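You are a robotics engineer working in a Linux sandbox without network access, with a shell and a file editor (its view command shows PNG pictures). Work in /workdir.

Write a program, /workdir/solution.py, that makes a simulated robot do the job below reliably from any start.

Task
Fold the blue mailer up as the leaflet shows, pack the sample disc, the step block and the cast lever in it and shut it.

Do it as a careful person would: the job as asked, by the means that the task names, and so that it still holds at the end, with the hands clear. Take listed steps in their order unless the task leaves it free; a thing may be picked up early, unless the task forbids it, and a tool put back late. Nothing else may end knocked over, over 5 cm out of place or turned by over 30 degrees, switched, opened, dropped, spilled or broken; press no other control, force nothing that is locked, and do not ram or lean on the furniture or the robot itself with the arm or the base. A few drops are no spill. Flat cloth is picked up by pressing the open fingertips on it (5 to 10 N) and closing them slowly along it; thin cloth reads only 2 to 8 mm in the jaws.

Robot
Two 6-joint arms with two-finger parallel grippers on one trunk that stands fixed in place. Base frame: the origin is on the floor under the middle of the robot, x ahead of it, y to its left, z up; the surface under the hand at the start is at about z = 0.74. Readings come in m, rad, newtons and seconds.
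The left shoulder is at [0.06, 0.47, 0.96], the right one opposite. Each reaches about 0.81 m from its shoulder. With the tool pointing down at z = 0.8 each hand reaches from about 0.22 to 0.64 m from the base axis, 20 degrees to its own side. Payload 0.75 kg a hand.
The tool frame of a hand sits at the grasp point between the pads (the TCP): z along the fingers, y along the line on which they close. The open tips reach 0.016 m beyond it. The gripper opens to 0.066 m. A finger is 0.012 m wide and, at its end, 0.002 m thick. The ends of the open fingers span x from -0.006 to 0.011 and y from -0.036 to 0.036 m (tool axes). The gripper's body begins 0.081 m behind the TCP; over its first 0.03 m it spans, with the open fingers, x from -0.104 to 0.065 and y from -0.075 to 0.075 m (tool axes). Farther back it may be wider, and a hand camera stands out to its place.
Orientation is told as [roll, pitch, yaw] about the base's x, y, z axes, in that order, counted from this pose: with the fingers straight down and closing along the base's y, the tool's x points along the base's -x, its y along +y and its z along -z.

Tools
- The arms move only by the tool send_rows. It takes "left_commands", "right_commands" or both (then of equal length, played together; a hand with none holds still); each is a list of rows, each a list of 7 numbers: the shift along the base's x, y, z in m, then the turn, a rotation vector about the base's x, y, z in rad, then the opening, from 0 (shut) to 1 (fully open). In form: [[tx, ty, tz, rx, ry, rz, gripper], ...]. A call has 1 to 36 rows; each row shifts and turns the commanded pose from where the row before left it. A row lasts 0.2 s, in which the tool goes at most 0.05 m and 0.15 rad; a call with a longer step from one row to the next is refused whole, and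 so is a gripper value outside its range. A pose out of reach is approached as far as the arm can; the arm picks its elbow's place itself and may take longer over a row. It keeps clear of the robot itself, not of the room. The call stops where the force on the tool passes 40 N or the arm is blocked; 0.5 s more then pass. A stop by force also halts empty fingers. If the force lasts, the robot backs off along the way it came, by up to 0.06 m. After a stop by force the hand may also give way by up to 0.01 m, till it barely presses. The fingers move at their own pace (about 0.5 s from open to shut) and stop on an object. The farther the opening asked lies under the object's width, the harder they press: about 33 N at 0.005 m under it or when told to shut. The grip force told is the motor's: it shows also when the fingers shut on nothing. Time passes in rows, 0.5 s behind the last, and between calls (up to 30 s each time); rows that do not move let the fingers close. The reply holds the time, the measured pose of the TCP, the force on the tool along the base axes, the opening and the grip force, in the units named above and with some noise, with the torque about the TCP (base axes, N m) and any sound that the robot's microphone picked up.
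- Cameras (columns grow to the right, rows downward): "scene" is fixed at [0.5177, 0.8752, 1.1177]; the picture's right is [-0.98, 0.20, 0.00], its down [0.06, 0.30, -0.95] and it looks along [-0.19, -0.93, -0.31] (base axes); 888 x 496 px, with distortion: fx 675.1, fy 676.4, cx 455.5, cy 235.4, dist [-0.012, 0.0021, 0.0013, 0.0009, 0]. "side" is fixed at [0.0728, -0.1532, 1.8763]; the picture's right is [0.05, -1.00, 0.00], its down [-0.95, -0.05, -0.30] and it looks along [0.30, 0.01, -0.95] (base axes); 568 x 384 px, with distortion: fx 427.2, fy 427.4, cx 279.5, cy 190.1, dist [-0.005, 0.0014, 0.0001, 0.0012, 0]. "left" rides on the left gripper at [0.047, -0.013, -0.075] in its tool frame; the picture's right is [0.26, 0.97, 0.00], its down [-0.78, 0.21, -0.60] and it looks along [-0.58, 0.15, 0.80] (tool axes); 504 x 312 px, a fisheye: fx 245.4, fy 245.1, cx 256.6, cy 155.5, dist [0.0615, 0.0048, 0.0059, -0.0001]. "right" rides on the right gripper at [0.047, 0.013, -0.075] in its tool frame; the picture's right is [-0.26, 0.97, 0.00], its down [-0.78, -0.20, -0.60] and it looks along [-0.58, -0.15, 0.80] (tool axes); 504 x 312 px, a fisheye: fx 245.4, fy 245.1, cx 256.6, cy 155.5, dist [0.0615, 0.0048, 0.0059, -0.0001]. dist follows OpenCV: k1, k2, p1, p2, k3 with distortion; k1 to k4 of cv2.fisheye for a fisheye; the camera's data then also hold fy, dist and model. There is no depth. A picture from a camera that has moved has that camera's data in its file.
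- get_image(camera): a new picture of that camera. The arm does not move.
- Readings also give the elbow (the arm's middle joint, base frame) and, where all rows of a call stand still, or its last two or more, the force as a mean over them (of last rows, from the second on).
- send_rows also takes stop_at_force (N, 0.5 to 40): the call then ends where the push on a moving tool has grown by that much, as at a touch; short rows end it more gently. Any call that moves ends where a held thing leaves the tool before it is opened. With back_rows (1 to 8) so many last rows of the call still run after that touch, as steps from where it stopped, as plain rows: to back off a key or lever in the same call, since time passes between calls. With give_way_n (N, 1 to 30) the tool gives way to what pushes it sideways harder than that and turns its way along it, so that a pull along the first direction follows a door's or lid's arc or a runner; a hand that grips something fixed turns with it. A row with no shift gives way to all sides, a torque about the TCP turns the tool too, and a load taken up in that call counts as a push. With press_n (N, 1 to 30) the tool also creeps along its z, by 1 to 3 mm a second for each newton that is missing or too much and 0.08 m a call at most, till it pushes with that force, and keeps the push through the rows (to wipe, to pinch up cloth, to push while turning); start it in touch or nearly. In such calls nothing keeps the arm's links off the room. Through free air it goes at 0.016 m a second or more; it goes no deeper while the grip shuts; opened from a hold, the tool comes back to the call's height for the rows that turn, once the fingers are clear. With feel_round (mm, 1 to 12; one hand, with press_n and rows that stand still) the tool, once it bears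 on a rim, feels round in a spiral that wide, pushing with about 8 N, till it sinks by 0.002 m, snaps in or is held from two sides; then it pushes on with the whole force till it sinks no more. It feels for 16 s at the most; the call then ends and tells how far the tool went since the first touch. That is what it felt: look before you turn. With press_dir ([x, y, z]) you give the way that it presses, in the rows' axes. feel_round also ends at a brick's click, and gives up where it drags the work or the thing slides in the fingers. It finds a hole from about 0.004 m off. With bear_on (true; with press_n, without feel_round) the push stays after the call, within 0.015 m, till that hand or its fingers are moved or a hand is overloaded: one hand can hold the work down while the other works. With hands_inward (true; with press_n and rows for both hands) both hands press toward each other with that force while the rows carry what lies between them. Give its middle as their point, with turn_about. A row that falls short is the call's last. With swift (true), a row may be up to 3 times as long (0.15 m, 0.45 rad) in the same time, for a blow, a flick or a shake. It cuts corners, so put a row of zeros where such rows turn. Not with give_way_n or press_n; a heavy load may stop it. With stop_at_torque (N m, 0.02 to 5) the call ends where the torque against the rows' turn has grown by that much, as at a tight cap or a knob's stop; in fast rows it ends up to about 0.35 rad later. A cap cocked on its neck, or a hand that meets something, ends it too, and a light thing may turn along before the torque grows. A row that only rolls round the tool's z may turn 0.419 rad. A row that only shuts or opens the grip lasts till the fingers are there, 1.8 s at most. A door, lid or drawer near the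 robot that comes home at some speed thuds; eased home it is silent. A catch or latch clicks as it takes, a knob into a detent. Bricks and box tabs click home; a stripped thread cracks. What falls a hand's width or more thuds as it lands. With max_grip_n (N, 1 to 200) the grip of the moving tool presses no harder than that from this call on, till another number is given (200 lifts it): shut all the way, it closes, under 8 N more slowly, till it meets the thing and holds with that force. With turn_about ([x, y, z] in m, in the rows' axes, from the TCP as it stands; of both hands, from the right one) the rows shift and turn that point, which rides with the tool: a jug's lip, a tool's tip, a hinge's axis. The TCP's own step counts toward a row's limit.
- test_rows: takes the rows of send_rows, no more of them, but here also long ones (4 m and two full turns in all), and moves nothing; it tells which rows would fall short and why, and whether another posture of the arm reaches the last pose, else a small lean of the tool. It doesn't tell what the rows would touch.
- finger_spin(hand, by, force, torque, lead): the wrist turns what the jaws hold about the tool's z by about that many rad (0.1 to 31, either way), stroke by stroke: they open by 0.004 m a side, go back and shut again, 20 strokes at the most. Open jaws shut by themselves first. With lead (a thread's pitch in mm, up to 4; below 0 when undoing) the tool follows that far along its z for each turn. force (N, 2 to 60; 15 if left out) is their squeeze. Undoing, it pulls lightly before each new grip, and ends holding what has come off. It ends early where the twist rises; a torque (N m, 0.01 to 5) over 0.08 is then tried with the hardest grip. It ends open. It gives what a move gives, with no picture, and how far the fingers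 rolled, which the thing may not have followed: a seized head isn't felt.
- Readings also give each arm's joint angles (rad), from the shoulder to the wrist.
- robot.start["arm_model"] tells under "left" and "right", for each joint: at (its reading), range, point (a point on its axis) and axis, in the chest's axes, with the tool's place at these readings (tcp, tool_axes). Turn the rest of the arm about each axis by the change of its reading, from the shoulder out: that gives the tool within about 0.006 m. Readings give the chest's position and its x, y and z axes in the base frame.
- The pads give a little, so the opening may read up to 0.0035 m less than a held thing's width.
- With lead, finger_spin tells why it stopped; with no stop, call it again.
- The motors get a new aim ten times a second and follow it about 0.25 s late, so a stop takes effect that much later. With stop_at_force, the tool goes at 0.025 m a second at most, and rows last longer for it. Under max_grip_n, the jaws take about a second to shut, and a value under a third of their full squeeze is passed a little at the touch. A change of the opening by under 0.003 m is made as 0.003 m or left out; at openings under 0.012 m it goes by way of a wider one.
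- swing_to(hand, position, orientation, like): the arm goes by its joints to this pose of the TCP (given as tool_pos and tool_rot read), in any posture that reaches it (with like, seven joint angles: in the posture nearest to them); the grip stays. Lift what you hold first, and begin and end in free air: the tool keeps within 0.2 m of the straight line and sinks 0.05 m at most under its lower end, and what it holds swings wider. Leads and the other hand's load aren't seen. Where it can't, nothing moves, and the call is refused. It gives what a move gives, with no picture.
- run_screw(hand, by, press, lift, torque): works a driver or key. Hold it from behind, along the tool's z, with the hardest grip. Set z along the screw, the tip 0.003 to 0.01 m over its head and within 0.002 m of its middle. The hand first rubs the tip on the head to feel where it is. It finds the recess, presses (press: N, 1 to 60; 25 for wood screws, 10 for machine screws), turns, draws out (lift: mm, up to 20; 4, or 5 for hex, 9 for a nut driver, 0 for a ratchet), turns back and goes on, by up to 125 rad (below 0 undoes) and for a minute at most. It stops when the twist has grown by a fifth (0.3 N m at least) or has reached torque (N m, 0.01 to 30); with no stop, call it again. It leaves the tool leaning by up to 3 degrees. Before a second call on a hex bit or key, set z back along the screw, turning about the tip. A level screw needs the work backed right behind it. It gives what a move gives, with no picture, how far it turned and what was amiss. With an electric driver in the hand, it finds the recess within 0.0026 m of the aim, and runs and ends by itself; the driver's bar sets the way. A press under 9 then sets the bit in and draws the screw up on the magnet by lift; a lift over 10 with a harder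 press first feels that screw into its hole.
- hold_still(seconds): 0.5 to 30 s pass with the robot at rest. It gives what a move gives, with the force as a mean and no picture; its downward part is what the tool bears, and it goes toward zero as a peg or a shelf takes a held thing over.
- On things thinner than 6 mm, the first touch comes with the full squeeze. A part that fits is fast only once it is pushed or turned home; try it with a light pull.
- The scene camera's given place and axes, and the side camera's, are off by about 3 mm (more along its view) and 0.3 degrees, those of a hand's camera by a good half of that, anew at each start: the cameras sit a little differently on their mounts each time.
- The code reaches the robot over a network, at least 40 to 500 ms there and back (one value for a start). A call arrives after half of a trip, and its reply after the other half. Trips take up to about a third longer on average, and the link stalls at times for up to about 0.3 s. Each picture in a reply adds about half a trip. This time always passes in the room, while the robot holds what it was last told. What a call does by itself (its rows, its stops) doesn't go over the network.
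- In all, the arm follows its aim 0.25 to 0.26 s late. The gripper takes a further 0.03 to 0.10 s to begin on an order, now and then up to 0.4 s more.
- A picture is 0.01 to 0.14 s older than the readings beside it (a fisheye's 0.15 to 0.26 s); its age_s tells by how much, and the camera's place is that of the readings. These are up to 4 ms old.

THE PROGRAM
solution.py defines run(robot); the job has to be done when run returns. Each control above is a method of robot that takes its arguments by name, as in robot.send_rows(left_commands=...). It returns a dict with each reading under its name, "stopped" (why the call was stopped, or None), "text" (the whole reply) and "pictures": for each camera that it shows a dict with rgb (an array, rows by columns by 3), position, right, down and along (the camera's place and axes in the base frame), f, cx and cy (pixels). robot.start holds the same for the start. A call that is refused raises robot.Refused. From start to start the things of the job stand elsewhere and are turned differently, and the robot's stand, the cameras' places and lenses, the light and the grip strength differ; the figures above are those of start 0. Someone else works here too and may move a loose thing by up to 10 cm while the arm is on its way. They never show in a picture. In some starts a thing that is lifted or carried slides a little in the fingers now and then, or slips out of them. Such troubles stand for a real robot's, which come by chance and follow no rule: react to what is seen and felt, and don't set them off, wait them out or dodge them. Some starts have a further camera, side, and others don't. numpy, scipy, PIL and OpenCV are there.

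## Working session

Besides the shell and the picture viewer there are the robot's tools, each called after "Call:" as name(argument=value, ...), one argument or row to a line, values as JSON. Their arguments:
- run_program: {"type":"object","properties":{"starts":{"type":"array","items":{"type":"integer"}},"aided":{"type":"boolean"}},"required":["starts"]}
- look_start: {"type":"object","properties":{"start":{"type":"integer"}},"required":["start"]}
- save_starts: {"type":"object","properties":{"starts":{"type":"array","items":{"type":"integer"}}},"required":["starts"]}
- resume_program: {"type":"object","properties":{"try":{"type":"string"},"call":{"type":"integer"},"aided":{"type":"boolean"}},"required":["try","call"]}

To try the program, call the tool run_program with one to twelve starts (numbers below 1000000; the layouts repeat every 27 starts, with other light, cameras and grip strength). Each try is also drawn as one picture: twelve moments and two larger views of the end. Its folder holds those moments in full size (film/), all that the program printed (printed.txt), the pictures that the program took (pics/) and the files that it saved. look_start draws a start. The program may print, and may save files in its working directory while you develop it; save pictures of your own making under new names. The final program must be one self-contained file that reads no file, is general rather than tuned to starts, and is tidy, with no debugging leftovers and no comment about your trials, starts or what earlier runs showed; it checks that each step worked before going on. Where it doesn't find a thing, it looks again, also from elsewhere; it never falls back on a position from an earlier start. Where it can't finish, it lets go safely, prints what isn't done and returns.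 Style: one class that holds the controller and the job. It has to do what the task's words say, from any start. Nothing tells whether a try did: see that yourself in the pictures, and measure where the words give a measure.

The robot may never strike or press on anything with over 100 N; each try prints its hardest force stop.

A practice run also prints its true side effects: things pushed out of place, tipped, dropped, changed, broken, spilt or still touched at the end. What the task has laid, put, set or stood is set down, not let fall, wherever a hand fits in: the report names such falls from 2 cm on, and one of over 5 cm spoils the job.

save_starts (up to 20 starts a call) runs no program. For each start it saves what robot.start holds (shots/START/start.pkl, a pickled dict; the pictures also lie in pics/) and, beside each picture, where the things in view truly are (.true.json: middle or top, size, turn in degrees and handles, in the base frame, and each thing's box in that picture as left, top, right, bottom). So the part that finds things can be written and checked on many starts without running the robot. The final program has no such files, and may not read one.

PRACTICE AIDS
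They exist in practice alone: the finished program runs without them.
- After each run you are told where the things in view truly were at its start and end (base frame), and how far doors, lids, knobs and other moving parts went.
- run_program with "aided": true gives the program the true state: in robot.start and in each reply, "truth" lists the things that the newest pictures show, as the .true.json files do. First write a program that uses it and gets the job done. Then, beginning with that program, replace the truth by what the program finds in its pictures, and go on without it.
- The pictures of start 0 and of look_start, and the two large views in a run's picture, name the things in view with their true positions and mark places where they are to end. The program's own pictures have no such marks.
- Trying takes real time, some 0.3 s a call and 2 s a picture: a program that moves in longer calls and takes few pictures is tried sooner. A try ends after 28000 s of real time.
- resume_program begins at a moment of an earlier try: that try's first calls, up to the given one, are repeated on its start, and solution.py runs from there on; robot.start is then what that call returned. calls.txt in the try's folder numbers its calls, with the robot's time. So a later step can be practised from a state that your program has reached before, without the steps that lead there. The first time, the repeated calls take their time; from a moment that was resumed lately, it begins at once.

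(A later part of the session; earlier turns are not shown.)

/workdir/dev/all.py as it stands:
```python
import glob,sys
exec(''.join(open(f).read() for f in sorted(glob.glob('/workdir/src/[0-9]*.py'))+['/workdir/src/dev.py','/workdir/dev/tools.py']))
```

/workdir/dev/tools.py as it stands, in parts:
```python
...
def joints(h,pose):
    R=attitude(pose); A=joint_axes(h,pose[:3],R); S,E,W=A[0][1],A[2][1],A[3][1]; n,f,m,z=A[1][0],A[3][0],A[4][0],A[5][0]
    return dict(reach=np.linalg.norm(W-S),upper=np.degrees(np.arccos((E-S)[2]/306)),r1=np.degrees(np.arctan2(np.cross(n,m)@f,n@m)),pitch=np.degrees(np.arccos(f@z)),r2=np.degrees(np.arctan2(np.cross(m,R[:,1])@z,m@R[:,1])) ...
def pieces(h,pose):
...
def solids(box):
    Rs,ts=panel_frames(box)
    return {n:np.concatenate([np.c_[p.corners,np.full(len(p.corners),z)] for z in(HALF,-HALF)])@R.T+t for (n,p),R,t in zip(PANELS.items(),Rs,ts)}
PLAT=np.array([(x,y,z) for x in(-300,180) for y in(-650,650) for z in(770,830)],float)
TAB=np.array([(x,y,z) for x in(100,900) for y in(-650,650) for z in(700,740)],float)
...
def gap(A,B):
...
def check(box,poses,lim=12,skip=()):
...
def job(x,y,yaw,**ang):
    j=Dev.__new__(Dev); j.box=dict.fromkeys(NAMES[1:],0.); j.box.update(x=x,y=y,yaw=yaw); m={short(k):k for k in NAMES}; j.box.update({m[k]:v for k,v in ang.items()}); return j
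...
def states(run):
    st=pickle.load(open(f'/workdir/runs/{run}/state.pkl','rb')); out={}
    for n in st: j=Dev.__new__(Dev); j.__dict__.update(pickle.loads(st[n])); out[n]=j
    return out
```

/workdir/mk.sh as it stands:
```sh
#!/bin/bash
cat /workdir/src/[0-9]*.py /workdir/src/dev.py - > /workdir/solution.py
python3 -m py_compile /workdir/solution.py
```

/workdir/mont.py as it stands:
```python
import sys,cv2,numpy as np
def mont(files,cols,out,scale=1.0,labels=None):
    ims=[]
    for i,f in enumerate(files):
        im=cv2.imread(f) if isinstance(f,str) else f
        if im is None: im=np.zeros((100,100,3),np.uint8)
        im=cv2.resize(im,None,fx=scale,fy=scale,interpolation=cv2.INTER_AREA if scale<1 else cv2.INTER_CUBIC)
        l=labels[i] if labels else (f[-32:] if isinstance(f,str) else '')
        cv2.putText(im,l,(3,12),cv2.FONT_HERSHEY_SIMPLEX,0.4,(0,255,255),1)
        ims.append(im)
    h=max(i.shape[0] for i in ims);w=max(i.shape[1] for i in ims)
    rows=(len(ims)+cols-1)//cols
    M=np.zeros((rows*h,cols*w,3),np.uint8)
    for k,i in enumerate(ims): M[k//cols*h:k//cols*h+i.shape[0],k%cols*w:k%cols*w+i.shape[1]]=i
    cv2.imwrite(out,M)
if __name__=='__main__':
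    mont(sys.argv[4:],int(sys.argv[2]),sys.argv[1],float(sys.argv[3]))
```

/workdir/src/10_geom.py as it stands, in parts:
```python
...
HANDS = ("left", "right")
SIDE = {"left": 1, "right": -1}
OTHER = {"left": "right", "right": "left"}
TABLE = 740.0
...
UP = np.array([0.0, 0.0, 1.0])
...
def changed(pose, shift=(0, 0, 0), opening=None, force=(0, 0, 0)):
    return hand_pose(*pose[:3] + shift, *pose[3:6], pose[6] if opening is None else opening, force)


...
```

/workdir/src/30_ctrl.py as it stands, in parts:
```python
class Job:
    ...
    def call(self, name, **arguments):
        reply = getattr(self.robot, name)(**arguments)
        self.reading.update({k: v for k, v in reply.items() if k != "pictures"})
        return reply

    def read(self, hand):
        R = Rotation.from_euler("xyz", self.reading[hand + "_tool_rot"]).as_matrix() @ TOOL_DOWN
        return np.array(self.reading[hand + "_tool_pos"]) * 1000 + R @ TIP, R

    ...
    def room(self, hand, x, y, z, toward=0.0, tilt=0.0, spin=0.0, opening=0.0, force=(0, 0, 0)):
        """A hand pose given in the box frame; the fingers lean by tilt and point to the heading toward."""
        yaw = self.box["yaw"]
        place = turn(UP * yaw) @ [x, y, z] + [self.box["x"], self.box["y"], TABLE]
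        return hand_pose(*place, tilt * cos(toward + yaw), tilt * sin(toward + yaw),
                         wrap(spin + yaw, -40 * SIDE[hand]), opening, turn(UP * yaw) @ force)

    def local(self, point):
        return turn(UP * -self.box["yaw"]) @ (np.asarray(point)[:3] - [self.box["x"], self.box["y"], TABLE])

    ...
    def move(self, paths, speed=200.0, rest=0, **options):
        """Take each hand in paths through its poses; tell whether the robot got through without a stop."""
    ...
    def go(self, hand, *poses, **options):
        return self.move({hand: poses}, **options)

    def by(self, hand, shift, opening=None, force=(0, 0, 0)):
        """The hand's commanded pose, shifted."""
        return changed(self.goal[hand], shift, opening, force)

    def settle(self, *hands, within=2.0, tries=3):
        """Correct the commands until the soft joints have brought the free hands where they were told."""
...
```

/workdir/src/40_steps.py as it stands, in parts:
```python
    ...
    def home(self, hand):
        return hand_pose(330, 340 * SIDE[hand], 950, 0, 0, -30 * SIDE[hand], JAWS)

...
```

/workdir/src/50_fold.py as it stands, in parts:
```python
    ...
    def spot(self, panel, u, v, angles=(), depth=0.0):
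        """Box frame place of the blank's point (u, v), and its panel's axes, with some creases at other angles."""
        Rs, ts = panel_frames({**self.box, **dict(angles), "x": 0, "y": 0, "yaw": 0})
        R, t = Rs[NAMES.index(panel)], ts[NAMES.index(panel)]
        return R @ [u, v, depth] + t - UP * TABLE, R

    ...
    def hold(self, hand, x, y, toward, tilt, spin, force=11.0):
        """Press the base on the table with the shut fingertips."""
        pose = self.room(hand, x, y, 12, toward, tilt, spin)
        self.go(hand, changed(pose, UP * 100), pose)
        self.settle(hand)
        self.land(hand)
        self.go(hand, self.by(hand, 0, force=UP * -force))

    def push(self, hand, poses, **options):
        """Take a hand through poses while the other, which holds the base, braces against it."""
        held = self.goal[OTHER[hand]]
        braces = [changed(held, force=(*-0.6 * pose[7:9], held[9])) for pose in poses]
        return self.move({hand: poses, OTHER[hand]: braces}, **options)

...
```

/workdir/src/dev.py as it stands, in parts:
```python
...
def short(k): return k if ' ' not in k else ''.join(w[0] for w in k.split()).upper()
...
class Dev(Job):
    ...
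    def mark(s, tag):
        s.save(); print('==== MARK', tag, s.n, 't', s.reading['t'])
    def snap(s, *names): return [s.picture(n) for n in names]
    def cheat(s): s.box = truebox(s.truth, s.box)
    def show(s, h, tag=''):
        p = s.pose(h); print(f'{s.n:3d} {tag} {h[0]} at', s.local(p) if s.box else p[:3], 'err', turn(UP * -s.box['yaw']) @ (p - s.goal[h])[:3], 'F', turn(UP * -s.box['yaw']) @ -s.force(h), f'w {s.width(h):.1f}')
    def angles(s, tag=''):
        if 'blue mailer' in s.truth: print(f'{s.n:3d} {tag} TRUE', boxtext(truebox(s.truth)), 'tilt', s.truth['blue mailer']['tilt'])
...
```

Call:
resume_program(
  try="036_start20",
  call=153,
  aided=true,
)

```text
start 20: the program ran to its end; ended at 246 s after 17 calls; force stops 0; side effects: labbox is still touched; labbox lid is still touched; picture: runs/039_start20/film.png
truly, at the start (base frame, m): blue mailer middle [0.325, 0.051, 0.741], turned -93.0 degrees; sample disc middle [0.596, 0.25, 0.748], turned -76.0 degrees; blue mailer inside top [0.329, 0.051, 0.743], turned -93.0 degrees; step block middle [0.46, 0.274, 0.748], turned 102.0 degrees; cast lever middle [0.391, -0.224, 0.748], turned -147.0 degrees; blue mailer left inner wall middle [0.335, 0.259, 0.741], turned to 0.0 degrees (shut 90.0, open 0.0); blue mailer left wall top middle [0.333, 0.221, 0.741], turned to 0.0 degrees (shut 90.0, open 0.0); blue mailer left back ear middle [0.425, 0.168, 0.741], turned to 0.0 degrees (shut 90.0, open 0.0); blue mailer left outer wall middle [0.331, 0.184, 0.741], turned to 0.0 degrees (shut 90.0, open 0.0); blue mailer left lid wing middle [0.521, 0.154, 0.741], turned to 0.0 degrees (shut 90.0, open 0.0); blue mailer right outer wall middle [0.318, -0.082, 0.741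], turned to 0.0 degrees (shut 90.0, open 0.0); blue mailer right front ear middle [0.224, -0.067, 0.741], turned to -0.0 degrees (shut 90.0, open 0.0); blue mailer right wall top middle [0.316, -0.12, 0.741], turned to 0.0 degrees (shut 90.0, open 0.0); blue mailer right inner wall middle [0.314, -0.157, 0.741], turned to 0.0 degrees (shut 90.0, open 0.0); blue mailer left front ear middle [0.236, 0.178, 0.741], turned to -0.0 degrees (shut 90.0, open 0.0); blue mailer right back ear middle [0.413, -0.076, 0.741], turned to 0.0 degrees (shut 90.0, open 0.0)
truly, at the end (base frame, m): blue mailer middle [0.384, 0.047, 0.741], turned -7.0 degrees; sample disc middle [0.563, 0.426, 0.748], turned -76.0 degrees; blue mailer inside top [0.384, 0.051, 0.743], turned -7.0 degrees; step block middle [0.626, 0.34, 0.748], turned 100.0 degrees; cast lever middle [0.367, -0.402, 0.748], turned -148.0 degrees; blue mailer back wall middle [0.392, 0.114, 0.776], turned to 79.8 degrees (shut 90.0, open 0.0); blue mailer front wall middle [0.375, -0.025, 0.774], turned to 70.2 degrees (shut 90.0, open 0.0); blue mailer lid middle [0.394, 0.136, 0.867], turned to -5.1 degrees (shut 90.0, open 0.0); blue mailer right back ear middle [0.514, 0.102, 0.774], turned to -5.8 degrees (shut 90.0, open 0.0); blue mailer right lid wing middle [0.506, 0.123, 0.868], turned to 0.0 degrees (shut 90.0, open 0.0); blue mailer right front ear middle [0.497, -0.04, 0.773], turned to -0.8 degrees (shut 90.0, open 0.0); blue mailer right outer wall middle [0.516, 0.031, 0.742], turned to 0.0 degrees (shut 90.0, open 0.0); blue mailer left front ear middle [0.253, -0.011, 0.773], turned to -0.8 degrees (shut 90.0, open 0.0); blue mailer left back ear middle [0.271, 0.131, 0.774], turned to -5.8 degrees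 (shut 90.0, open 0.0); blue mailer left lid wing middle [0.282, 0.15, 0.868], turned to 0.2 degrees (shut 90.0, open 0.0); blue mailer left outer wall middle [0.252, 0.063, 0.742], turned to 0.0 degrees (shut 90.0, open 0.0)
truly, parts that move: blue mailer left inner wall turns from 90 (shut) to 0 (open) degrees: 0 at the start, 0 to 0 on the way, 0 at the end; blue mailer left wall top turns from 90 (shut) to 0 (open) degrees: 0 at the start, 0 to 0 on the way, 0 at the end; blue mailer left back ear turns from 90 (shut) to 0 (open) degrees: 0 at the start, -16.2 to 0.2 on the way, -5.8 at the end; blue mailer left outer wall turns from 90 (shut) to 0 (open) degrees: 0 at the start, 0 to 0.2 on the way, 0 at the end; blue mailer left lid wing turns from 90 (shut) to 0 (open) degrees: 0 at the start, 0 to 0.2 on the way, 0.2 at the end; blue mailer right outer wall turns from 90 (shut) to 0 (open) degrees: 0 at the start, 0 to 0 on the way, 0 at the end; blue mailer right front ear turns from 90 (shut) to 0 (open) degrees: -0 at the start, -0.8 to -0 on the way, -0.8 at the end; blue mailer right wall top turns from 90 (shut) to 0 (open) degrees: 0 at the start, -0.3 to 0 on the way, -0.3 at the end
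resumed; hands differ by [-0.1 -0.  -0.6] [ 0.1  0.  -0. ]
156  l at [324.5   0.3   6.7] err [-0.5  0.3  0.7] F [ 1.5 -2.5 -2. ] w 0.0
157  l at [148.   -0.5   6.9] err [ 2.  -0.5  1.9] F [-2.3 -3.4 -1.8] w 0.0
157  r at [-11.5  -1.9   6.8] err [-0.6 -2.1 -0.2] F [  0.5   0.2 -13. ] w 0.0
158  TRUE (383,48,83.0) front=70 back=5 lid=71 tilt 0
159  l at [135.5  -3.2   4.3] err [ 9.5 -3.2  0.3] F [-9.6 -4.4 -5.1] w 0.0
159  r at [-11.7  -2.1   6.8] err [-0.7 -2.3 -0.3] F [  8.   -2.  -15.4] w 0.0
160  TRUE (384,48,83.0) front=70 lid=82 tilt 0
161  l at [113.7  -3.3  47.8] err [ 8.8 -3.3 -1.4] F [-9.3 -3.2 -3.4] w 0.0
161  r at [-11.6  -2.4   6.8] err [-0.6 -2.6 -0.2] F [  5.2  -0.3 -11.4] w 0.0
162  TRUE (384,47,83.0) front=70 back=46 lid=41 tilt 0
163  l at [56.4 -3.8 68.2] err [-2.3 -3.8  6.3] F [ -3.3   1.  -11.2] w 0.0
163  r at [-11.6  -2.4   6.8] err [-0.6 -2.6 -0.2] F [  4.5   0.2 -13.3] w 0.0
164  TRUE (384,47,83.0) front=70 back=98 lid=35 tilt 0
==== MARK 95 164 t 240.3
165  l at [27.7  1.1 50.7] err [-2.3  1.1 -0.1] F [-5.1  1.5 -5.8] w 0.0
165  r at [-11.4  -2.3   6.8] err [-0.4 -2.5 -0.2] F [  7.    0.1 -14.5] w 0.0
166  TRUE (384,47,83.0) front=70 back=128 lid=-22 tilt 0
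167  l at [16.3  1.8 38.6] err [ 0.1  1.8 -0. ] F [ -9.7  -3.8 -18.1] w 0.0
167  r at [-11.4  -2.5   6.7] err [-0.4 -2.7 -0.3] F [  7.2  -1.7 -13.1] w 0.0
168  TRUE (384,47,83.0) front=70 back=143 lid=-50 LBE=-16 RBE=-16 tilt 0
169  l at [95.4 -0.8 49.4] err [ 2.5 -0.8 -1.4] F [-0.3 -0.6 -1.4] w 0.0
169  r at [-11.3  -2.3   6.8] err [-0.3 -2.5 -0.2] F [  1.4  -0.2 -15. ] w 0.0
170  TRUE (384,47,83.0) front=70 back=80 lid=-5 LBE=-6 RBE=-6 tilt 0
==== MARK back 170 t 246.0
```

```bash
cd /workdir; cat >> src/50_fold.py <<'EOF'

    def release(self, *hands):
        """Lift the hands straight out of the mailer and take them home."""
        self.move({hand: [self.by(hand, UP * 8), self.by(hand, UP * max(20, TABLE + 130 - self.goal[hand][2])),
                          self.home(hand)] for hand in hands})

    def carry(self, hand, places):
        """Take the mailer by its front wall and slide it through places (x, y, yaw)."""
        point = self.spot("front", -110, 40 * SIDE[hand])[0]
        pose = lambda up, opening: self.room(hand, *point + UP * up, 0, (90 - self.box["front"]) / 2, 90 * SIDE[hand], opening)
        self.go(hand, pose(90, 45), pose(0, 45))
        self.settle(hand)
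        self.go(hand, pose(0, 0), rest=2)
        poses = [pose(4, 0)]
        for place in places:
            start = np.array([self.box[key] for key in ("x", "y", "yaw")])
            for share in np.linspace(0, 1, 2 + int(abs(place[2] - start[2]) / 12))[1:]:
                self.box.update(zip(("x", "y", "yaw"), start + share * (place - start)))
                poses.append(pose(4, 0))
        self.go(hand, *poses, pose(1, 0), speed=100)
        self.settle(hand)
        self.go(hand, pose(1, 45), pose(1, 45), pose(90, 45))

    def ear_poses(self, hand, end):
        s, e = SIDE[hand], 1 if end == "back" else -1
        ear, poses = f"{hand} {end} ear", []
        for angle in (-35, -15, *range(0, 136, 15)):
            point, R = self.spot(ear, 106 * e, 137 * s, {ear: angle}, -3)
            swing = 0.4 * max(0, angle - 20) * (e > 0)
            poses.append(self.room(hand, *point, s * (swing - 90), 45 if e > 0 else 25, s * (swing + 90), 0,
                                   R @ UP * 3 * (angle > 0)))
        return poses
EOF
python3 - <<'EOF'
exec(open('/workdir/dev/all.py').read())
j=job(345,0,0,front=72,back=77,lid=-5)
for sp in (90,-90,180):
  H=j.room('right',-15,-25,3,90,10,sp); print('hold',sp,check(j.box,{'right':H},skip=('base','table')))
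H=j.room('right',-15,-25,3,90,10,-90)
for end in ('front','back'):
    for a,p in zip((-35,-15,*range(0,136,15)),j.ear_poses('left',end)):
        print(end,a,j.local(p),check({**j.box,f'left {end} ear':max(a,0)},{'left':p,'right':H},lim=10,skip=('base','table')).split('[r')[0])
EOF
```

```text
hold 90 [r R492 u55 r8 p45 r-38]
hold -90 [r R486 u54 r8 p44 r141]
hold 180 [r R487 u54 r8 p44 r-128]
front -35 [-100.5  127.7   35.5] [l R309 u30 r-54 p18 r-93] f-1/LFE:5 
front -15 [-88.3 134.8  39.5] [l R311 u29 r-52 p20 r-93] f+1/LFE:7 f-1/LFE:-2 
front 0 [-78.1 137.   42.8] [l R316 u29 r-50 p21 r-94] f+1/LFE:-3 f-1/LFE:-5 
front 15 [-67.7 136.3  46.2] [l R323 u30 r-47 p23 r-96] f+1/LFE:-3 f-1/LFE:-6 
front 30 [-57.7 132.9  49.4] [l R333 u30 r-45 p24 r-97] f+1/LFE:-4 f-1/LFE:-9 
front 45 [-49.  126.8  52.2] [l R344 u31 r-42 p26 r-100] f+1/LFE:-4 f-1/LFE:-8 
front 60 [-42.1 118.6  54.5] [l R354 u32 r-40 p27 r-102] f+1/LFE:-4 f-1/LFE:-6 
front 75 [-37.4 108.8  56. ] [l R365 u33 r-39 p27 r-105] f+1/LFE:-4 f-1/LFE:-4 
front 90 [-35.3  98.   56.7] [l R374 u34 r-37 p28 r-107] f+1/LFE:-4 f-1/LFE:-4 
front 105 [-35.9  87.   56.5] [l R382 u35 r-36 p28 r-110] f+1/LFE:-4 f-1/LFE:-3 
front 120 [-39.2  76.6  55.4] [l R388 u36 r-35 p28 r-112] f+1/LFE:-3 f-1/LFE:-3 
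front 135 [-45.   67.4  53.6] [l R391 u37 r-34 p28 r-114] f+1/LFE:-3 f-1/LFE:-2 
back -35 [ 97.4 127.7  38.8] [l R427 u50 r-71 p42 r-59] f+1/LBE:10 fish/LW:3 
back -15 [ 84.9 134.8  41.7] [l R412 u47 r-73 p42 r-57] f+1/LBE:1 f-1/LBE:9 
back 0 [ 74.4 137.   44.1] [l R402 u46 r-74 p41 r-55] f+1/LBE:-5 f-1/LBE:-1 
back 15 [ 63.7 136.3  46.6] [l R392 u44 r-76 p40 r-54] f+1/LBE:-7 f-1/LBE:-1 
back 30 [ 53.6 132.9  48.9] [l R375 u42 r-82 p37 r-52] f+1/LBE:-6 f-1/LBE:-1 
back 45 [ 44.6 126.8  51. ] [l R358 u40 r-92 p32 r-49] f+1/LBE:-5 f-1/LBE:-2 
back 60 [ 37.5 118.6  52.6] [l R345 u38 r-104 p27 r-45] f+1/LBE:-3 f-1/LBE:-2 
back 75 [ 32.7 108.8  53.7] [l R339 u38 r-119 p22 r-39] f+1/LBE:-3 f-1/LBE:-2 
back 90 [30.6 98.  54.2] [l R338 u37 r-136 p18 r-30] f+1/LBE:-3 f-1/LBE:-2 
back 105 [31.2 87.  54.1] [l R343 u38 r-157 p15 r-16] f+1/LBE:-3 f-1/LBE:-2 
back 120 [34.6 76.6 53.3] [l R352 u39 r176 p13 r3] f+1/LBE:-2 f-1/LBE:-2 
back 135 [40.5 67.4 51.9] [l R364 u41 r147 p13 r25] f+1/LBE:-2 f-1/LBE:-2 d405/LFE:5 
```

```bash
cd /workdir; cat >> dev/tools.py <<'EOF'
def clear(box,poses,skip=(),lim=25,only=None):
    """smallest gap (and who), worst joint margin"""
    S=solids(box) if box else {}; S.update(plat=PLAT,table=TAB); G={h:pieces(h,p) for h,p in poses.items()}; best=(lim,''); jm=(99,'')
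    for h in G:
        if only and h!=only: continue
        j=joints(h,poses[h]); jm=min(jm,((606-j['reach'])/3,h[0]+'R'),(81-j['upper'],h[0]+'u'),(j['pitch']-20,h[0]+'p'),(175-abs(j['r2']),h[0]+'r2'),(170-abs(j['r1']),h[0]+'r1'))
        others=dict(S)
        if OTHER[h] in G: others.update({'O.'+k:v for k,v in G[OTHER[h]].items()})
        for k,A in G[h].items():
            for n,B in others.items():
                if (k[:2] in('f+','f-') and n in skip) or (k=='upper' and n=='plat') or not (np.maximum(A.min(0)-B.max(0),B.min(0)-A.max(0))<best[0]).all(): continue
                best=min(best,(gap(A,B),f'{k}/{short(n)}'))
    return best,jm
EOF
python3 - <<'EOF'
exec(open('/workdir/dev/all.py').read())
j=job(345,0,0,front=72,back=77,lid=-5)
res=[]
for tw in (-100,-90,-80,-70,-60):
  for tilt in (45,55,65):
    for ds in (0,25,-25,90,180):
        c,m=(99,''),(99,'')
        for a in (-30,0,45,90,135):
            pt,R=j.spot('left back ear',100,135,{'left back ear':a},-3)
            p=j.room('left',*pt,tw,tilt,tw+180+ds)
            c1,m1=clear({**j.box,'left back ear':max(a,0)},{'left':p},skip=('left back ear',)); c=min(c,(c1[0],c1[1],a)); m=min(m,m1)
            if c[0]<0 or m[0]<0: break
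        else: res.append((round(c[0]),c[1:],round(m[0]),m[1],tw,tilt,ds))
for r in sorted(res)[::-1][:15]: print(r)
EOF
```

```text
(21, ('rail/LW', -30), 10, 'lp', -60, 55, 90)
(18, ('rail/LW', 135), 6, 'lr2', -60, 55, 180)
(18, ('rail/LW', -30), 13, 'lp', -70, 55, 90)
(17, ('fish/LW', -30), 0, 'lp', -70, 45, 25)
(16, ('rail/LW', -30), 17, 'lp', -80, 55, 90)
(15, ('rail/LW', 135), 7, 'lr2', -70, 65, 180)
(13, ('rail/LW', 135), 7, 'lp', -80, 45, 25)
(12, ('fish/LW', 135), 23, 'lp', -90, 55, 90)
(11, ('rail/LFE', 135), 1, 'lr2', -60, 65, 180)
(7, ('fish/LW', 135), 26, 'lu', -100, 55, 90)
(5, ('d405/table', -30), 23, 'lp', -90, 55, 25)
(5, ('d405/table', -30), 17, 'lp', -80, 55, 25)
(5, ('d405/table', -30), 13, 'lp', -70, 55, 25)
(5, ('d405/table', -30), 13, 'lp', -70, 55, 0)
(5, ('d405/table', -30), 13, 'lp', -70, 55, -25)
```

```bash
cd /workdir; python3 - <<'EOF'
s=open('src/50_fold.py').read()
a=s.index('    def ear_poses(')
s=s[:a]+'''    def fold_ear(self, hand, end):
        """Swing an ear well past square, so that it springs back to about square."""
        s, ear = SIDE[hand], f"{hand} {end} ear"
        u, lean, away = ((100, (-80 * s, 55, -170 * s), (0, 70 * s, 30)) if end == "back" else
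                         (-103, (-90 * s, 8, 90 * s), (0, 0, 70)))

        def at(angle, force=0.0, shift=0.0):
            point, R = self.spot(ear, u, 135 * s, {ear: angle}, -4)
            return self.room(hand, *point + shift, *lean, 0, R @ UP * force)

        start = self.box[ear] - 35
        self.go(hand, changed(at(start, 0, away), UP * 50), at(start, 0, away), at(start))
        self.settle(hand)
        self.push(hand, [at(angle, 3) for angle in np.linspace(start + 30, 140, 8)], speed=100, rest=3)
        self.show(hand, ear); self.show(OTHER[hand]); self.angles('max')
        self.push(hand, [at(angle) for angle in (110, 80, 50)] + [at(45, 0, away), changed(at(45, 0, away), UP * 50)])
'''
open('src/50_fold.py','w').write(s)
EOF
./mk.sh <<'EOF'
def run(robot):
    j=Dev(robot,('039_start20',170)); j.cheat()
    j.go('left',j.by('left',[0,90,30]),j.by('left',[0,140,130]),j.home('left'))
    j.go('right',j.by('right',UP*8),j.by('right',[0,-40,110])); j.snap('scene'); j.angles(); j.cheat(); j.mark('walls')
    j.carry('right',[(370,100,j.box['yaw']),(370,100,20),(350,0,0)]); j.go('right',j.home('right')); j.snap('scene','side'); j.angles(); j.cheat(); j.mark('B')
    for h in HANDS:
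        s=SIDE[h]; o=OTHER[h]
        j.hold(o,-15,-25*s,90*s,10,-90*s); j.show(o,'hold'); j.cheat()
        for end in ('front','back'):
            j.fold_ear(h,end); j.snap('scene'); j.angles(); j.cheat()
        j.release(*HANDS)
    j.snap('scene','side'); j.angles(); j.mark('ears')
EOF
```

```text
(no output)
```

Call:
resume_program(
  try="039_start20",
  call=170,
  aided=true,
)

```text
start 20: the program ran to its end; ended at 368 s after 57 calls; force stops 0; side effects: none; picture: runs/040_start20/film.png
truly, at the start (base frame, m): blue mailer middle [0.325, 0.051, 0.741], turned -93.0 degrees; sample disc middle [0.596, 0.25, 0.748], turned -76.0 degrees; blue mailer inside top [0.329, 0.051, 0.743], turned -93.0 degrees; step block middle [0.46, 0.274, 0.748], turned 102.0 degrees; cast lever middle [0.391, -0.224, 0.748], turned -147.0 degrees; blue mailer left inner wall middle [0.335, 0.259, 0.741], turned to 0.0 degrees (shut 90.0, open 0.0); blue mailer left wall top middle [0.333, 0.221, 0.741], turned to 0.0 degrees (shut 90.0, open 0.0); blue mailer left back ear middle [0.425, 0.168, 0.741], turned to 0.0 degrees (shut 90.0, open 0.0); blue mailer left outer wall middle [0.331, 0.184, 0.741], turned to 0.0 degrees (shut 90.0, open 0.0); blue mailer left lid wing middle [0.521, 0.154, 0.741], turned to 0.0 degrees (shut 90.0, open 0.0); blue mailer right outer wall middle [0.318, -0.082, 0.741], turned to 0.0 degrees (shut 90.0, open 0.0); blue mailer right front ear middle [0.224, -0.067, 0.741], turned to -0.0 degrees (shut 90.0, open 0.0); blue mailer right wall top middle [0.316, -0.12, 0.741], turned to 0.0 degrees (shut 90.0, open 0.0); blue mailer right inner wall middle [0.314, -0.157, 0.741], turned to 0.0 degrees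 (shut 90.0, open 0.0); blue mailer left front ear middle [0.236, 0.178, 0.741], turned to -0.0 degrees (shut 90.0, open 0.0); blue mailer right back ear middle [0.413, -0.076, 0.741], turned to 0.0 degrees (shut 90.0, open 0.0)
truly, at the end (base frame, m): blue mailer middle [0.365, -0.011, 0.741], turned -91.0 degrees; sample disc middle [0.563, 0.426, 0.748], turned -76.0 degrees; blue mailer inside top [0.369, -0.012, 0.743], turned -91.0 degrees; step block middle [0.626, 0.34, 0.748], turned 100.0 degrees; cast lever middle [0.367, -0.402, 0.748], turned -148.0 degrees; blue mailer right inner wall middle [0.36, -0.22, 0.742], turned to 0.2 degrees (shut 90.0, open 0.0); blue mailer right wall top middle [0.361, -0.182, 0.742], turned to 1.0 degrees (shut 90.0, open 0.0); blue mailer left inner wall middle [0.369, 0.197, 0.742], turned to -0.0 degrees (shut 90.0, open 0.0); blue mailer right front ear middle [0.29, -0.133, 0.773], turned to 1.2 degrees (shut 90.0, open 0.0); blue mailer right lid wing middle [0.492, -0.127, 0.851], turned to 0.0 degrees (shut 90.0, open 0.0); blue mailer left wall top middle [0.368, 0.159, 0.742], turned to 1.0 degrees (shut 90.0, open 0.0); blue mailer right outer wall middle [0.362, -0.144, 0.742], turned to 0.0 degrees (shut 90.0, open 0.0); blue mailer right back ear middle [0.442, -0.135, 0.769], turned to -5.7 degrees (shut 90.0, open 0.0); blue mailer left lid wing middle [0.497, 0.099, 0.851], turned to 0.1 degrees (shut 90.0, open 0.0); blue mailer left front ear middle [0.295, 0.112, 0.773], turned to 1.0 degrees (shut 90.0, open 0.0); blue mailer left outer wall middle [0.367, 0.122, 0.742], turned to 0.1 degrees (shut 90.0, open 0.0)
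truly, parts that move: blue mailer left inner wall turns from 90 (shut) to 0 (open) degrees: 0 at the start, 0 to 0 on the way, -0 at the end; blue mailer left wall top turns from 90 (shut) to 0 (open) degrees: 0 at the start, 0 to 1.4 on the way, 1 at the end; blue mailer left back ear turns from 90 (shut) to 0 (open) degrees: 0 at the start, -16.2 to 0.2 on the way, -5.5 at the end; blue mailer left outer wall turns from 90 (shut) to 0 (open) degrees: 0 at the start, -0.5 to 1.3 on the way, 0.1 at the end; blue mailer left lid wing turns from 90 (shut) to 0 (open) degrees: 0 at the start, 0 to 0.2 on the way, 0.1 at the end; blue mailer right outer wall turns from 90 (shut) to 0 (open) degrees: 0 at the start, 0 to 1.2 on the way, 0 at the end; blue mailer right front ear turns from 90 (shut) to 0 (open) degrees: -0 at the start, -0.8 to 1.3 on the way, 1.2 at the end; blue mailer right wall top turns from 90 (shut) to 0 (open) degrees: 0 at the start, -0.3 to 1 on the way, 1 at the end
BE=-6 tilt 0
==== MARK B 184 t 274.8
190 hold r at [-13.4 -22.5   5.3] err [ 0.1  0.2 -0.2] F [  0.4   1.7 -13.1] w 0.0
193 left front ear l at [-26.3  93.2  51.4] err [21.9 26.3  1.3] F [  5.1 -28.8 -21.3] w 0.0
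193  r at [ -1.8 -31.4   5. ] err [11.7 -8.7 -0.5] F [  2.1  12.8 -17.3] w 0.0
193 max TRUE (357,-10,-5.0) front=111 back=61 lid=-5 LBE=-6 LFE=6 RBE=-6 tilt 0
195  TRUE (357,-9,-5.0) front=71 back=61 lid=-5 LBE=-6 RBE=-6 tilt 0
   # 197 ['left hand out of reach, approached as far as the arm can: row 9 (row 9: joint 6 at its end (1 is at the shoulder); short by 0.005 m and 0.105 rad)']
   # 198 ['left hand out of reach, approached as far as the arm can: row 1 (row 1: joint 6 at its end (1 is at the shoulder); short by 0.019 m and 0.07 rad)']
198 left back ear l at [ 89.9 185.  105.2] err [0. 0. 0.] F [ 2.  -0.9 -1.1] w 0.0
198  r at [-12.6 -20.4   4.9] err [11.7 -5.5 -0.6] F [ -0.6   6.3 -16.1] w 0.0
198 max TRUE (357,-8,-5.0) front=71 back=61 lid=-5 LBE=-6 RBE=-6 tilt 0
   # 199 ['left hand out of reach, approached as far as the arm can: row 1 (row 1: joint 6 at its end (1 is at the shoulder); short by 0.023 m and 0.07 rad)']
200  TRUE (357,-8,-5.0) front=71 back=61 lid=-5 LBE=-6 RBE=-6 tilt 0
213 hold l at [-13.4  21.3   2.3] err [ 0.1 -0.1 -0. ] F [  4.5  -5.2 -11.8] w 0.0
217 right front ear r at [-57.7 -62.2  49.8] err [-9.4  4.7 -0.3] F [ 2.   3.4 -1.5] w 0.0
217  l at [-10.5  22.1   2.6] err [ 4.2 -2.2  0.3] F [ 0.9 -2.8 -8.5] w 0.0
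217 max TRUE (364,-11,-2.0) front=96 back=60 lid=-5 LBE=-6 RBE=-6 tilt 0
219  TRUE (365,-12,-1.0) front=71 back=60 lid=-5 LBE=-6 RBE=-6 tilt 0
   # 221 ['right hand out of reach, approached as far as the arm can: row 8 (row 8: joint 6 at its end (1 is at the shoulder); short by 0.004 m and 0.087 rad)']
   # 222 ['right hand out of reach, approached as far as the arm can: row 1 (row 1: joint 6 at its end (1 is at the shoulder); short by 0.018 m and 0.087 rad)']
222 right back ear r at [  90.3 -181.5  107.7] err [0. 0. 0.] F [ 2.9  1.1 -0.6] w 0.0
222  l at [-15.8  23.1   2.5] err [ 4.3 -3.   0.2] F [ 1.4 -2.7 -8.7] w 0.0
222 max TRUE (365,-12,-1.0) front=71 back=60 lid=-5 LBE=-6 RBE=-6 tilt 0
   # 223 ['right hand out of reach, approached as far as the arm can: row 1 (row 1: joint 6 at its end (1 is at the shoulder); short by 0.021 m and 0.07 rad)']
224  TRUE (365,-12,-1.0) front=71 back=60 lid=-5 LBE=-6 RBE=-6 tilt 0
227  TRUE (365,-11,-1.0) front=71 back=60 lid=-5 LBE=-6 RBE=-6 tilt 0
==== MARK ears 227 t 367.5
```

```bash
cd /workdir; head -12 runs/040_start20/printed.txt; python3 - <<'EOF'
exec(open('/workdir/dev/all.py').read())
S=states('040_start20')
for n in range(184,200):
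    j=S[n]; print(n, j.pose('left')[:6], j.goal['left'][:6], np.degrees(j.reading['left_joint angles']), joints('left',j.goal['left'])['r2'].round())
EOF
```

```text
resumed; hands differ by [0.1 0.1 0. ] [ 0.  -0.1  0. ]
173  TRUE (383,46,83.0) front=70 back=66 lid=-5 LBE=-6 RBE=-6 tilt 0
==== MARK walls 173 t 252.3
184  TRUE (345,1,0.0) front=71 back=62 lid=-5 LBE=-6 RBE=-6 tilt 0
==== MARK B 184 t 274.8
190 hold r at [-13.4 -22.5   5.3] err [ 0.1  0.2 -0.2] F [  0.4   1.7 -13.1] w 0.0
193 left front ear l at [-26.3  93.2  51.4] err [21.9 26.3  1.3] F [  5.1 -28.8 -21.3] w 0.0
193  r at [ -1.8 -31.4   5. ] err [11.7 -8.7 -0.5] F [  2.1  12.8 -17.3] w 0.0
193 max TRUE (357,-10,-5.0) front=111 back=61 lid=-5 LBE=-6 LFE=6 RBE=-6 tilt 0
195  TRUE (357,-9,-5.0) front=71 back=61 lid=-5 LBE=-6 RBE=-6 tilt 0
   # 197 ['left hand out of reach, approached as far as the arm can: row 9 (row 9: joint 6 at its end (1 is at the shoulder); short by 0.005 m and 0.105 rad)']
   # 198 ['left hand out of reach, approached as far as the arm can: row 1 (row 1: joint 6 at its end (1 is at the shoulder); short by 0.019 m and 0.07 rad)']
184 [331.2 342.  954.9  -0.3   0.2 -30.8] [330. 340. 950.   0.   0. -30.] [ 24.8  -8.    0.  116.4   2.9  70.3  -4.6] 4.0
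185 [331.3 341.4 954.9  -0.2   0.2 -30.9] [330. 340. 950.   0.   0. -30.] [ 24.9  -8.    0.  116.4   2.9  70.3  -4.6] 4.0
186 [331.2 341.4 954.9  -0.2   0.2 -30.9] [330. 340. 950.   0.   0. -30.] [ 24.9  -8.    0.  116.4   2.9  70.3  -4.6] 4.0
187 [331.2 341.4 955.   -0.2   0.2 -30.9] [330. 340. 950.   0.   0. -30.] [ 24.9  -8.    0.  116.4   2.9  70.3  -4.6] 4.0
188 [331.2 341.4 955.   -0.2   0.2 -30.9] [330. 340. 950.   0.   0. -30.] [ 24.9  -8.    0.  116.4   2.9  70.3  -4.6] 4.0
189 [331.2 341.4 955.   -0.2   0.2 -30.9] [330. 340. 950.   0.   0. -30.] [ 24.9  -8.    0.  116.4   2.9  70.3  -4.6] 4.0
190 [331.2 341.4 955.   -0.2   0.2 -30.9] [330. 340. 950.   0.   0. -30.] [ 24.9  -8.    0.  116.4   2.9  70.3  -4.6] 4.0
191 [246.8 129.7 774.   -0.6  -6.3  88.8] [244.6 126.1 771.6   0.   -8.   90. ] [ 58.3  21.7   0.  117.4   9.4  34.3 143.4] -143.0
192 [246.4 126.5 771.8  -0.1  -7.4  90.1] [244.6 126.1 771.6   0.   -8.   90. ] [ 58.5  21.8   0.  118.    9.9  32.2 144.3] -143.0
193 [318.7  94.2 791.4  -0.3  -5.5  93.5] [296.8  67.9 790.1   0.   -8.   90. ] [ 53.   29.1   0.   98.9   7.6  46.1 144.9] -143.0
194 [295.2 127.3 907.6   0.   -7.3  90.3] [293.6 127.1 909.    0.   -8.   90. ] [ 52.4  10.4   0.  103.5   8.1  58.6 141.6] -140.0
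195 [295.2 127.3 907.6   0.   -7.3  90.3] [293.6 127.1 909.    0.   -8.   90. ] [ 52.4  10.4   0.  103.5   8.1  58.6 141.6] -140.0
196 [ 429.5  162.   856.     2.1  -41.  -104.6] [ 429.8  161.4  859.1    3.5  -42.4 -104.7] [  24.6   21.8    0.   108.3   59.7   42.  -119.3] 124.0
197 [ 461.1  167.8  847.3    3.4  -48.2 -147.1] [ 461.1  167.8  847.3    3.4  -48.2 -147.1] [  19.8   27.3    0.   105.8   70.9   45.4 -175.3] 176.0
198 [ 462.7  167.5  845.2    3.2  -47.9 -147.6] [ 462.7  167.5  845.2    3.2  -47.9 -147.6] [  19.8   27.7    0.   105.3   70.3   45.5 -175.3] 176.0
199 [ 461.7  165.9  844.2    3.   -47.7 -148.2] [ 461.7  165.9  844.2    3.   -47.7 -148.2] [  20.1   27.9    0.   105.    70.    45.5 -175.3] 176.0
```

View /workdir/runs/040_start20/film.png

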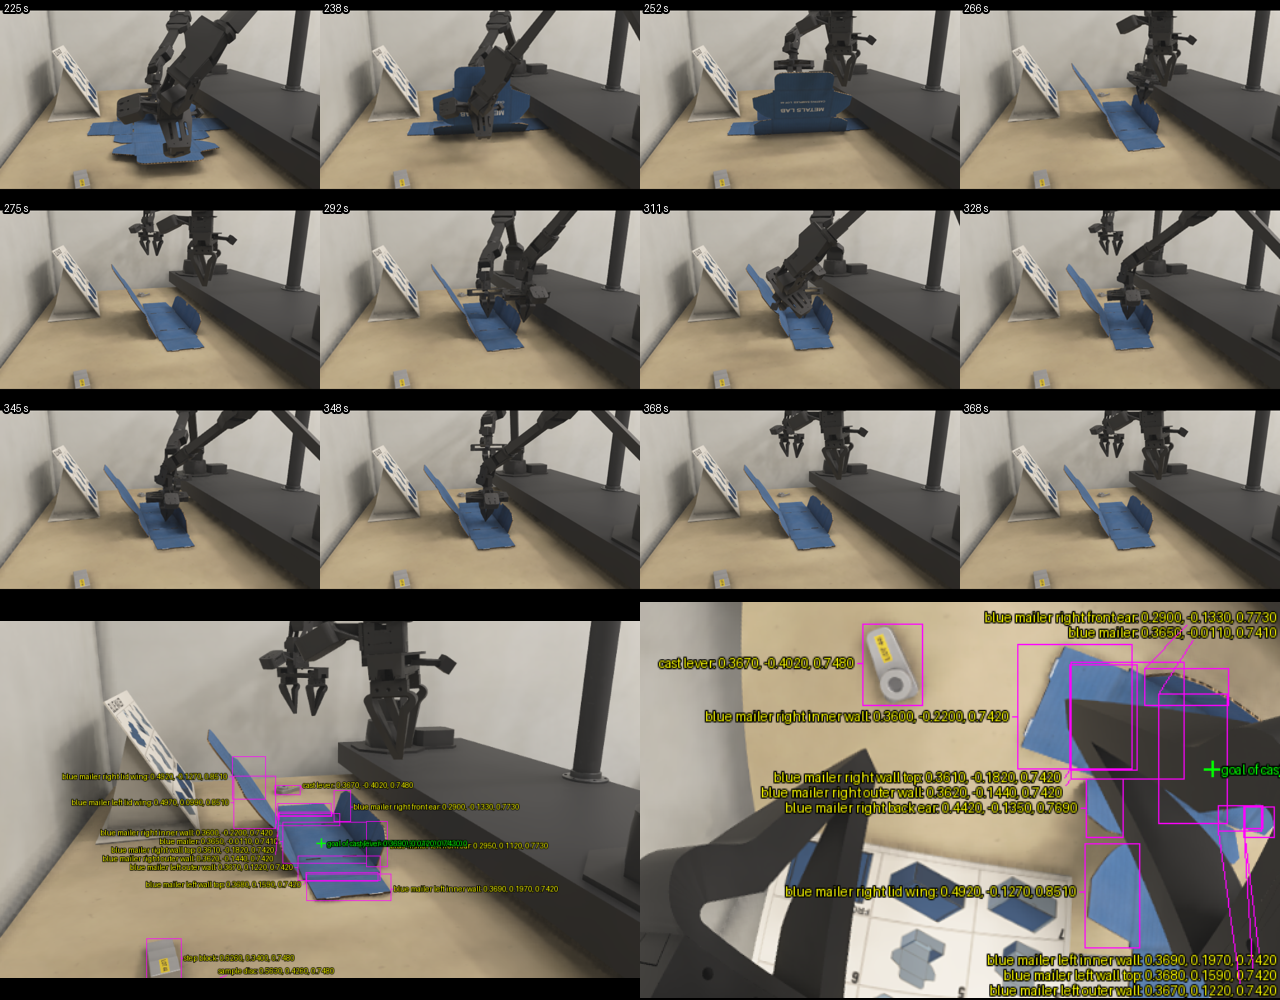

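```bash
cd /workdir; ./mk.sh <<'EOF'
def run(robot):
    j=Dev(robot,('029_start20',131)); j.cheat()
    h='right'
    def at(a,f=0):
        p,R=j.spot('front',-116,35,{'front':a},-2.5); return j.room(h,*p,0,40,-90,0,R@UP*f)
    for top,T in ((130,1),(130,3),(130,10),(130,30),(130,60),(140,30)):
        j.go(h,*[at(a,3) for a in np.linspace(80,top,5)],speed=100); j.show(h); j.angles('max')
        for k in range(int(np.ceil(T/30))): j.call('hold_still',seconds=min(T,30))
        j.show(h)
        j.go(h,*[at(a) for a in np.linspace(top,55,5)],speed=100); j.angles(f'rest after {T}')
    for k in range(2): j.call('hold_still',seconds=30); j.snap('side'); j.angles('later')
EOF
```

```text
(no output)
```

Call:
resume_program(
  try="029_start20",
  call=131,
  aided=true,
)

```text
start 20: the program ran to its end; ended at 415 s after 23 calls; force stops 0; side effects: labbox is still touched; picture: runs/041_start20/film.png
truly, at the start (base frame, m): blue mailer middle [0.325, 0.051, 0.741], turned -93.0 degrees; sample disc middle [0.596, 0.25, 0.748], turned -76.0 degrees; blue mailer inside top [0.329, 0.051, 0.743], turned -93.0 degrees; step block middle [0.46, 0.274, 0.748], turned 102.0 degrees; cast lever middle [0.391, -0.224, 0.748], turned -147.0 degrees; blue mailer left inner wall middle [0.335, 0.259, 0.741], turned to 0.0 degrees (shut 90.0, open 0.0); blue mailer left wall top middle [0.333, 0.221, 0.741], turned to 0.0 degrees (shut 90.0, open 0.0); blue mailer left back ear middle [0.425, 0.168, 0.741], turned to 0.0 degrees (shut 90.0, open 0.0); blue mailer left outer wall middle [0.331, 0.184, 0.741], turned to 0.0 degrees (shut 90.0, open 0.0); blue mailer left lid wing middle [0.521, 0.154, 0.741], turned to 0.0 degrees (shut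 90.0, open 0.0); blue mailer right outer wall middle [0.318, -0.082, 0.741], turned to 0.0 degrees (shut 90.0, open 0.0); blue mailer right front ear middle [0.224, -0.067, 0.741], turned to -0.0 degrees (shut 90.0, open 0.0); blue mailer right wall top middle [0.316, -0.12, 0.741], turned to 0.0 degrees (shut 90.0, open 0.0); blue mailer right inner wall middle [0.314, -0.157, 0.741], turned to 0.0 degrees (shut 90.0, open 0.0); blue mailer left front ear middle [0.236, 0.178, 0.741], turned to -0.0 degrees (shut 90.0, open 0.0); blue mailer right back ear middle [0.413, -0.076, 0.741], turned to 0.0 degrees (shut 90.0, open 0.0)
truly, at the end (base frame, m): blue mailer middle [0.382, 0.046, 0.741], turned -5.0 degrees; sample disc middle [0.563, 0.426, 0.748], turned -76.0 degrees; blue mailer inside top [0.382, 0.05, 0.743], turned -5.0 degrees; step block middle [0.626, 0.34, 0.748], turned 100.0 degrees; cast lever middle [0.367, -0.402, 0.748], turned -148.0 degrees; blue mailer front wall middle [0.376, -0.018, 0.776], turned to 85.2 degrees (shut 90.0, open 0.0); blue mailer back wall middle [0.391, 0.142, 0.741], turned to 0.0 degrees (shut 90.0, open 0.0); blue mailer left front ear middle [0.254, -0.01, 0.774], turned to -6.8 degrees (shut 90.0, open 0.0); blue mailer left outer wall middle [0.25, 0.058, 0.742], turned to 0.0 degrees (shut 90.0, open 0.0); blue mailer left back ear middle [0.268, 0.152, 0.742], turned to 0.2 degrees (shut 90.0, open 0.0); blue mailer left wall top middle [0.212, 0.062, 0.742], turned to -0.1 degrees (shut 90.0, open 0.0); blue mailer right front ear middle [0.498, -0.032, 0.774], turned to -6.8 degrees (shut 90.0, open 0.0); blue mailer right outer wall middle [0.514, 0.034, 0.742], turned to 0.0 degrees (shut 90.0, open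 0.0); blue mailer right back ear middle [0.513, 0.13, 0.742], turned to 0.0 degrees (shut 90.0, open 0.0); blue mailer lid middle [0.399, 0.236, 0.742], turned to -0.0 degrees (shut 90.0, open 0.0); blue mailer left inner wall middle [0.175, 0.065, 0.742], turned to -0.0 degrees (shut 90.0, open 0.0)
truly, parts that move: blue mailer left inner wall turns from 90 (shut) to 0 (open) degrees: 0 at the start, 0 to 0 on the way, -0 at the end; blue mailer left wall top turns from 90 (shut) to 0 (open) degrees: 0 at the start, -0.1 to 0 on the way, -0.1 at the end; blue mailer left back ear turns from 90 (shut) to 0 (open) degrees: 0 at the start, 0 to 0.2 on the way, 0.2 at the end; blue mailer left outer wall turns from 90 (shut) to 0 (open) degrees: 0 at the start, 0 to 0.1 on the way, 0 at the end; blue mailer left lid wing turns from 90 (shut) to 0 (open) degrees: 0 at the start, 0 to 0 on the way, 0 at the end; blue mailer right outer wall turns from 90 (shut) to 0 (open) degrees: 0 at the start, 0 to 0 on the way, 0 at the end; blue mailer right front ear turns from 90 (shut) to 0 (open) degrees: -0 at the start, -18.2 to -0 on the way, -6.8 at the end; blue mailer right wall top turns from 90 (shut) to 0 (open) degrees: 0 at the start, 0 to 0 on the way, 0 at the end
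resumed; hands differ by [0.1 0.  0. ] [-0.2 -0.2  0. ]
132  r at [-26.   35.5  43.3] err [ 2.3  0.5 -1.5] F [ 3.1 -1.1 -3.5] w 0.0
132 max TRUE (381,47,85.0) front=132 tilt 0
133  r at [-25.6  35.5  42.9] err [ 2.7  0.5 -1.9] F [ 3.3 -1.8 -3.8] w 0.0
134 rest after 1 TRUE (381,47,85.0) front=74 tilt 0
135  r at [-28.1  35.5  43.2] err [ 0.2  0.5 -1.6] F [ 3.1  0.3 -3.4] w 0.0
135 max TRUE (381,46,85.0) front=130 tilt 0
136  r at [-27.3  35.6  42.7] err [ 1.1  0.6 -2.1] F [ 3.2 -1.7 -2.6] w 0.0
137 rest after 3 TRUE (381,46,85.0) front=75 tilt 0
138  r at [-27.1  36.2  42.7] err [ 1.3  1.2 -2.1] F [ 3.8 -1.3 -3.8] w 0.0
138 max TRUE (381,46,85.0) front=132 tilt 0
139  r at [-26.1  36.2  41.7] err [ 2.3  1.2 -3. ] F [ 2.4 -1.1 -2.9] w 0.0
140 rest after 10 TRUE (381,46,85.0) front=77 tilt 0
141  r at [-25.4  36.4  41.4] err [ 3.   1.4 -3.3] F [ 3.7 -2.4 -2.9] w 0.0
141 max TRUE (381,46,85.0) front=134 tilt 0
142  r at [-24.   36.3  40.4] err [ 4.4  1.3 -4.3] F [ 1.9 -0.7 -4.9] w 0.0
143 rest after 30 TRUE (381,46,85.0) front=80 tilt 0
144  r at [-27.4  36.3  42.3] err [ 1.   1.3 -2.4] F [ 4.3 -2.1 -3. ] w 0.0
144 max TRUE (381,46,85.0) front=132 tilt 0
146  r at [-25.7  36.1  40.5] err [ 2.7  1.1 -4.3] F [ 2.7 -0.5 -3.5] w 0.0
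147 rest after 60 TRUE (382,46,85.0) front=80 tilt 0
148  r at [-21.3  36.6  37.6] err [ 0.   1.6 -0.8] F [ 12.1  -5.4 -10. ] w 0.0
148 max TRUE (382,46,85.0) front=140 LFE=-8 RFE=-8 tilt 0
149  r at [-19.1  36.5  35.8] err [ 2.2  1.5 -2.6] F [ 6.1 -1.9 -6.2] w 0.0
150 rest after 30 TRUE (382,47,85.0) front=85 LFE=-7 RFE=-7 tilt 0
152 later TRUE (382,46,85.0) front=85 LFE=-7 RFE=-7 tilt 0
154 later TRUE (382,46,85.0) front=85 LFE=-7 RFE=-7 tilt 0
```

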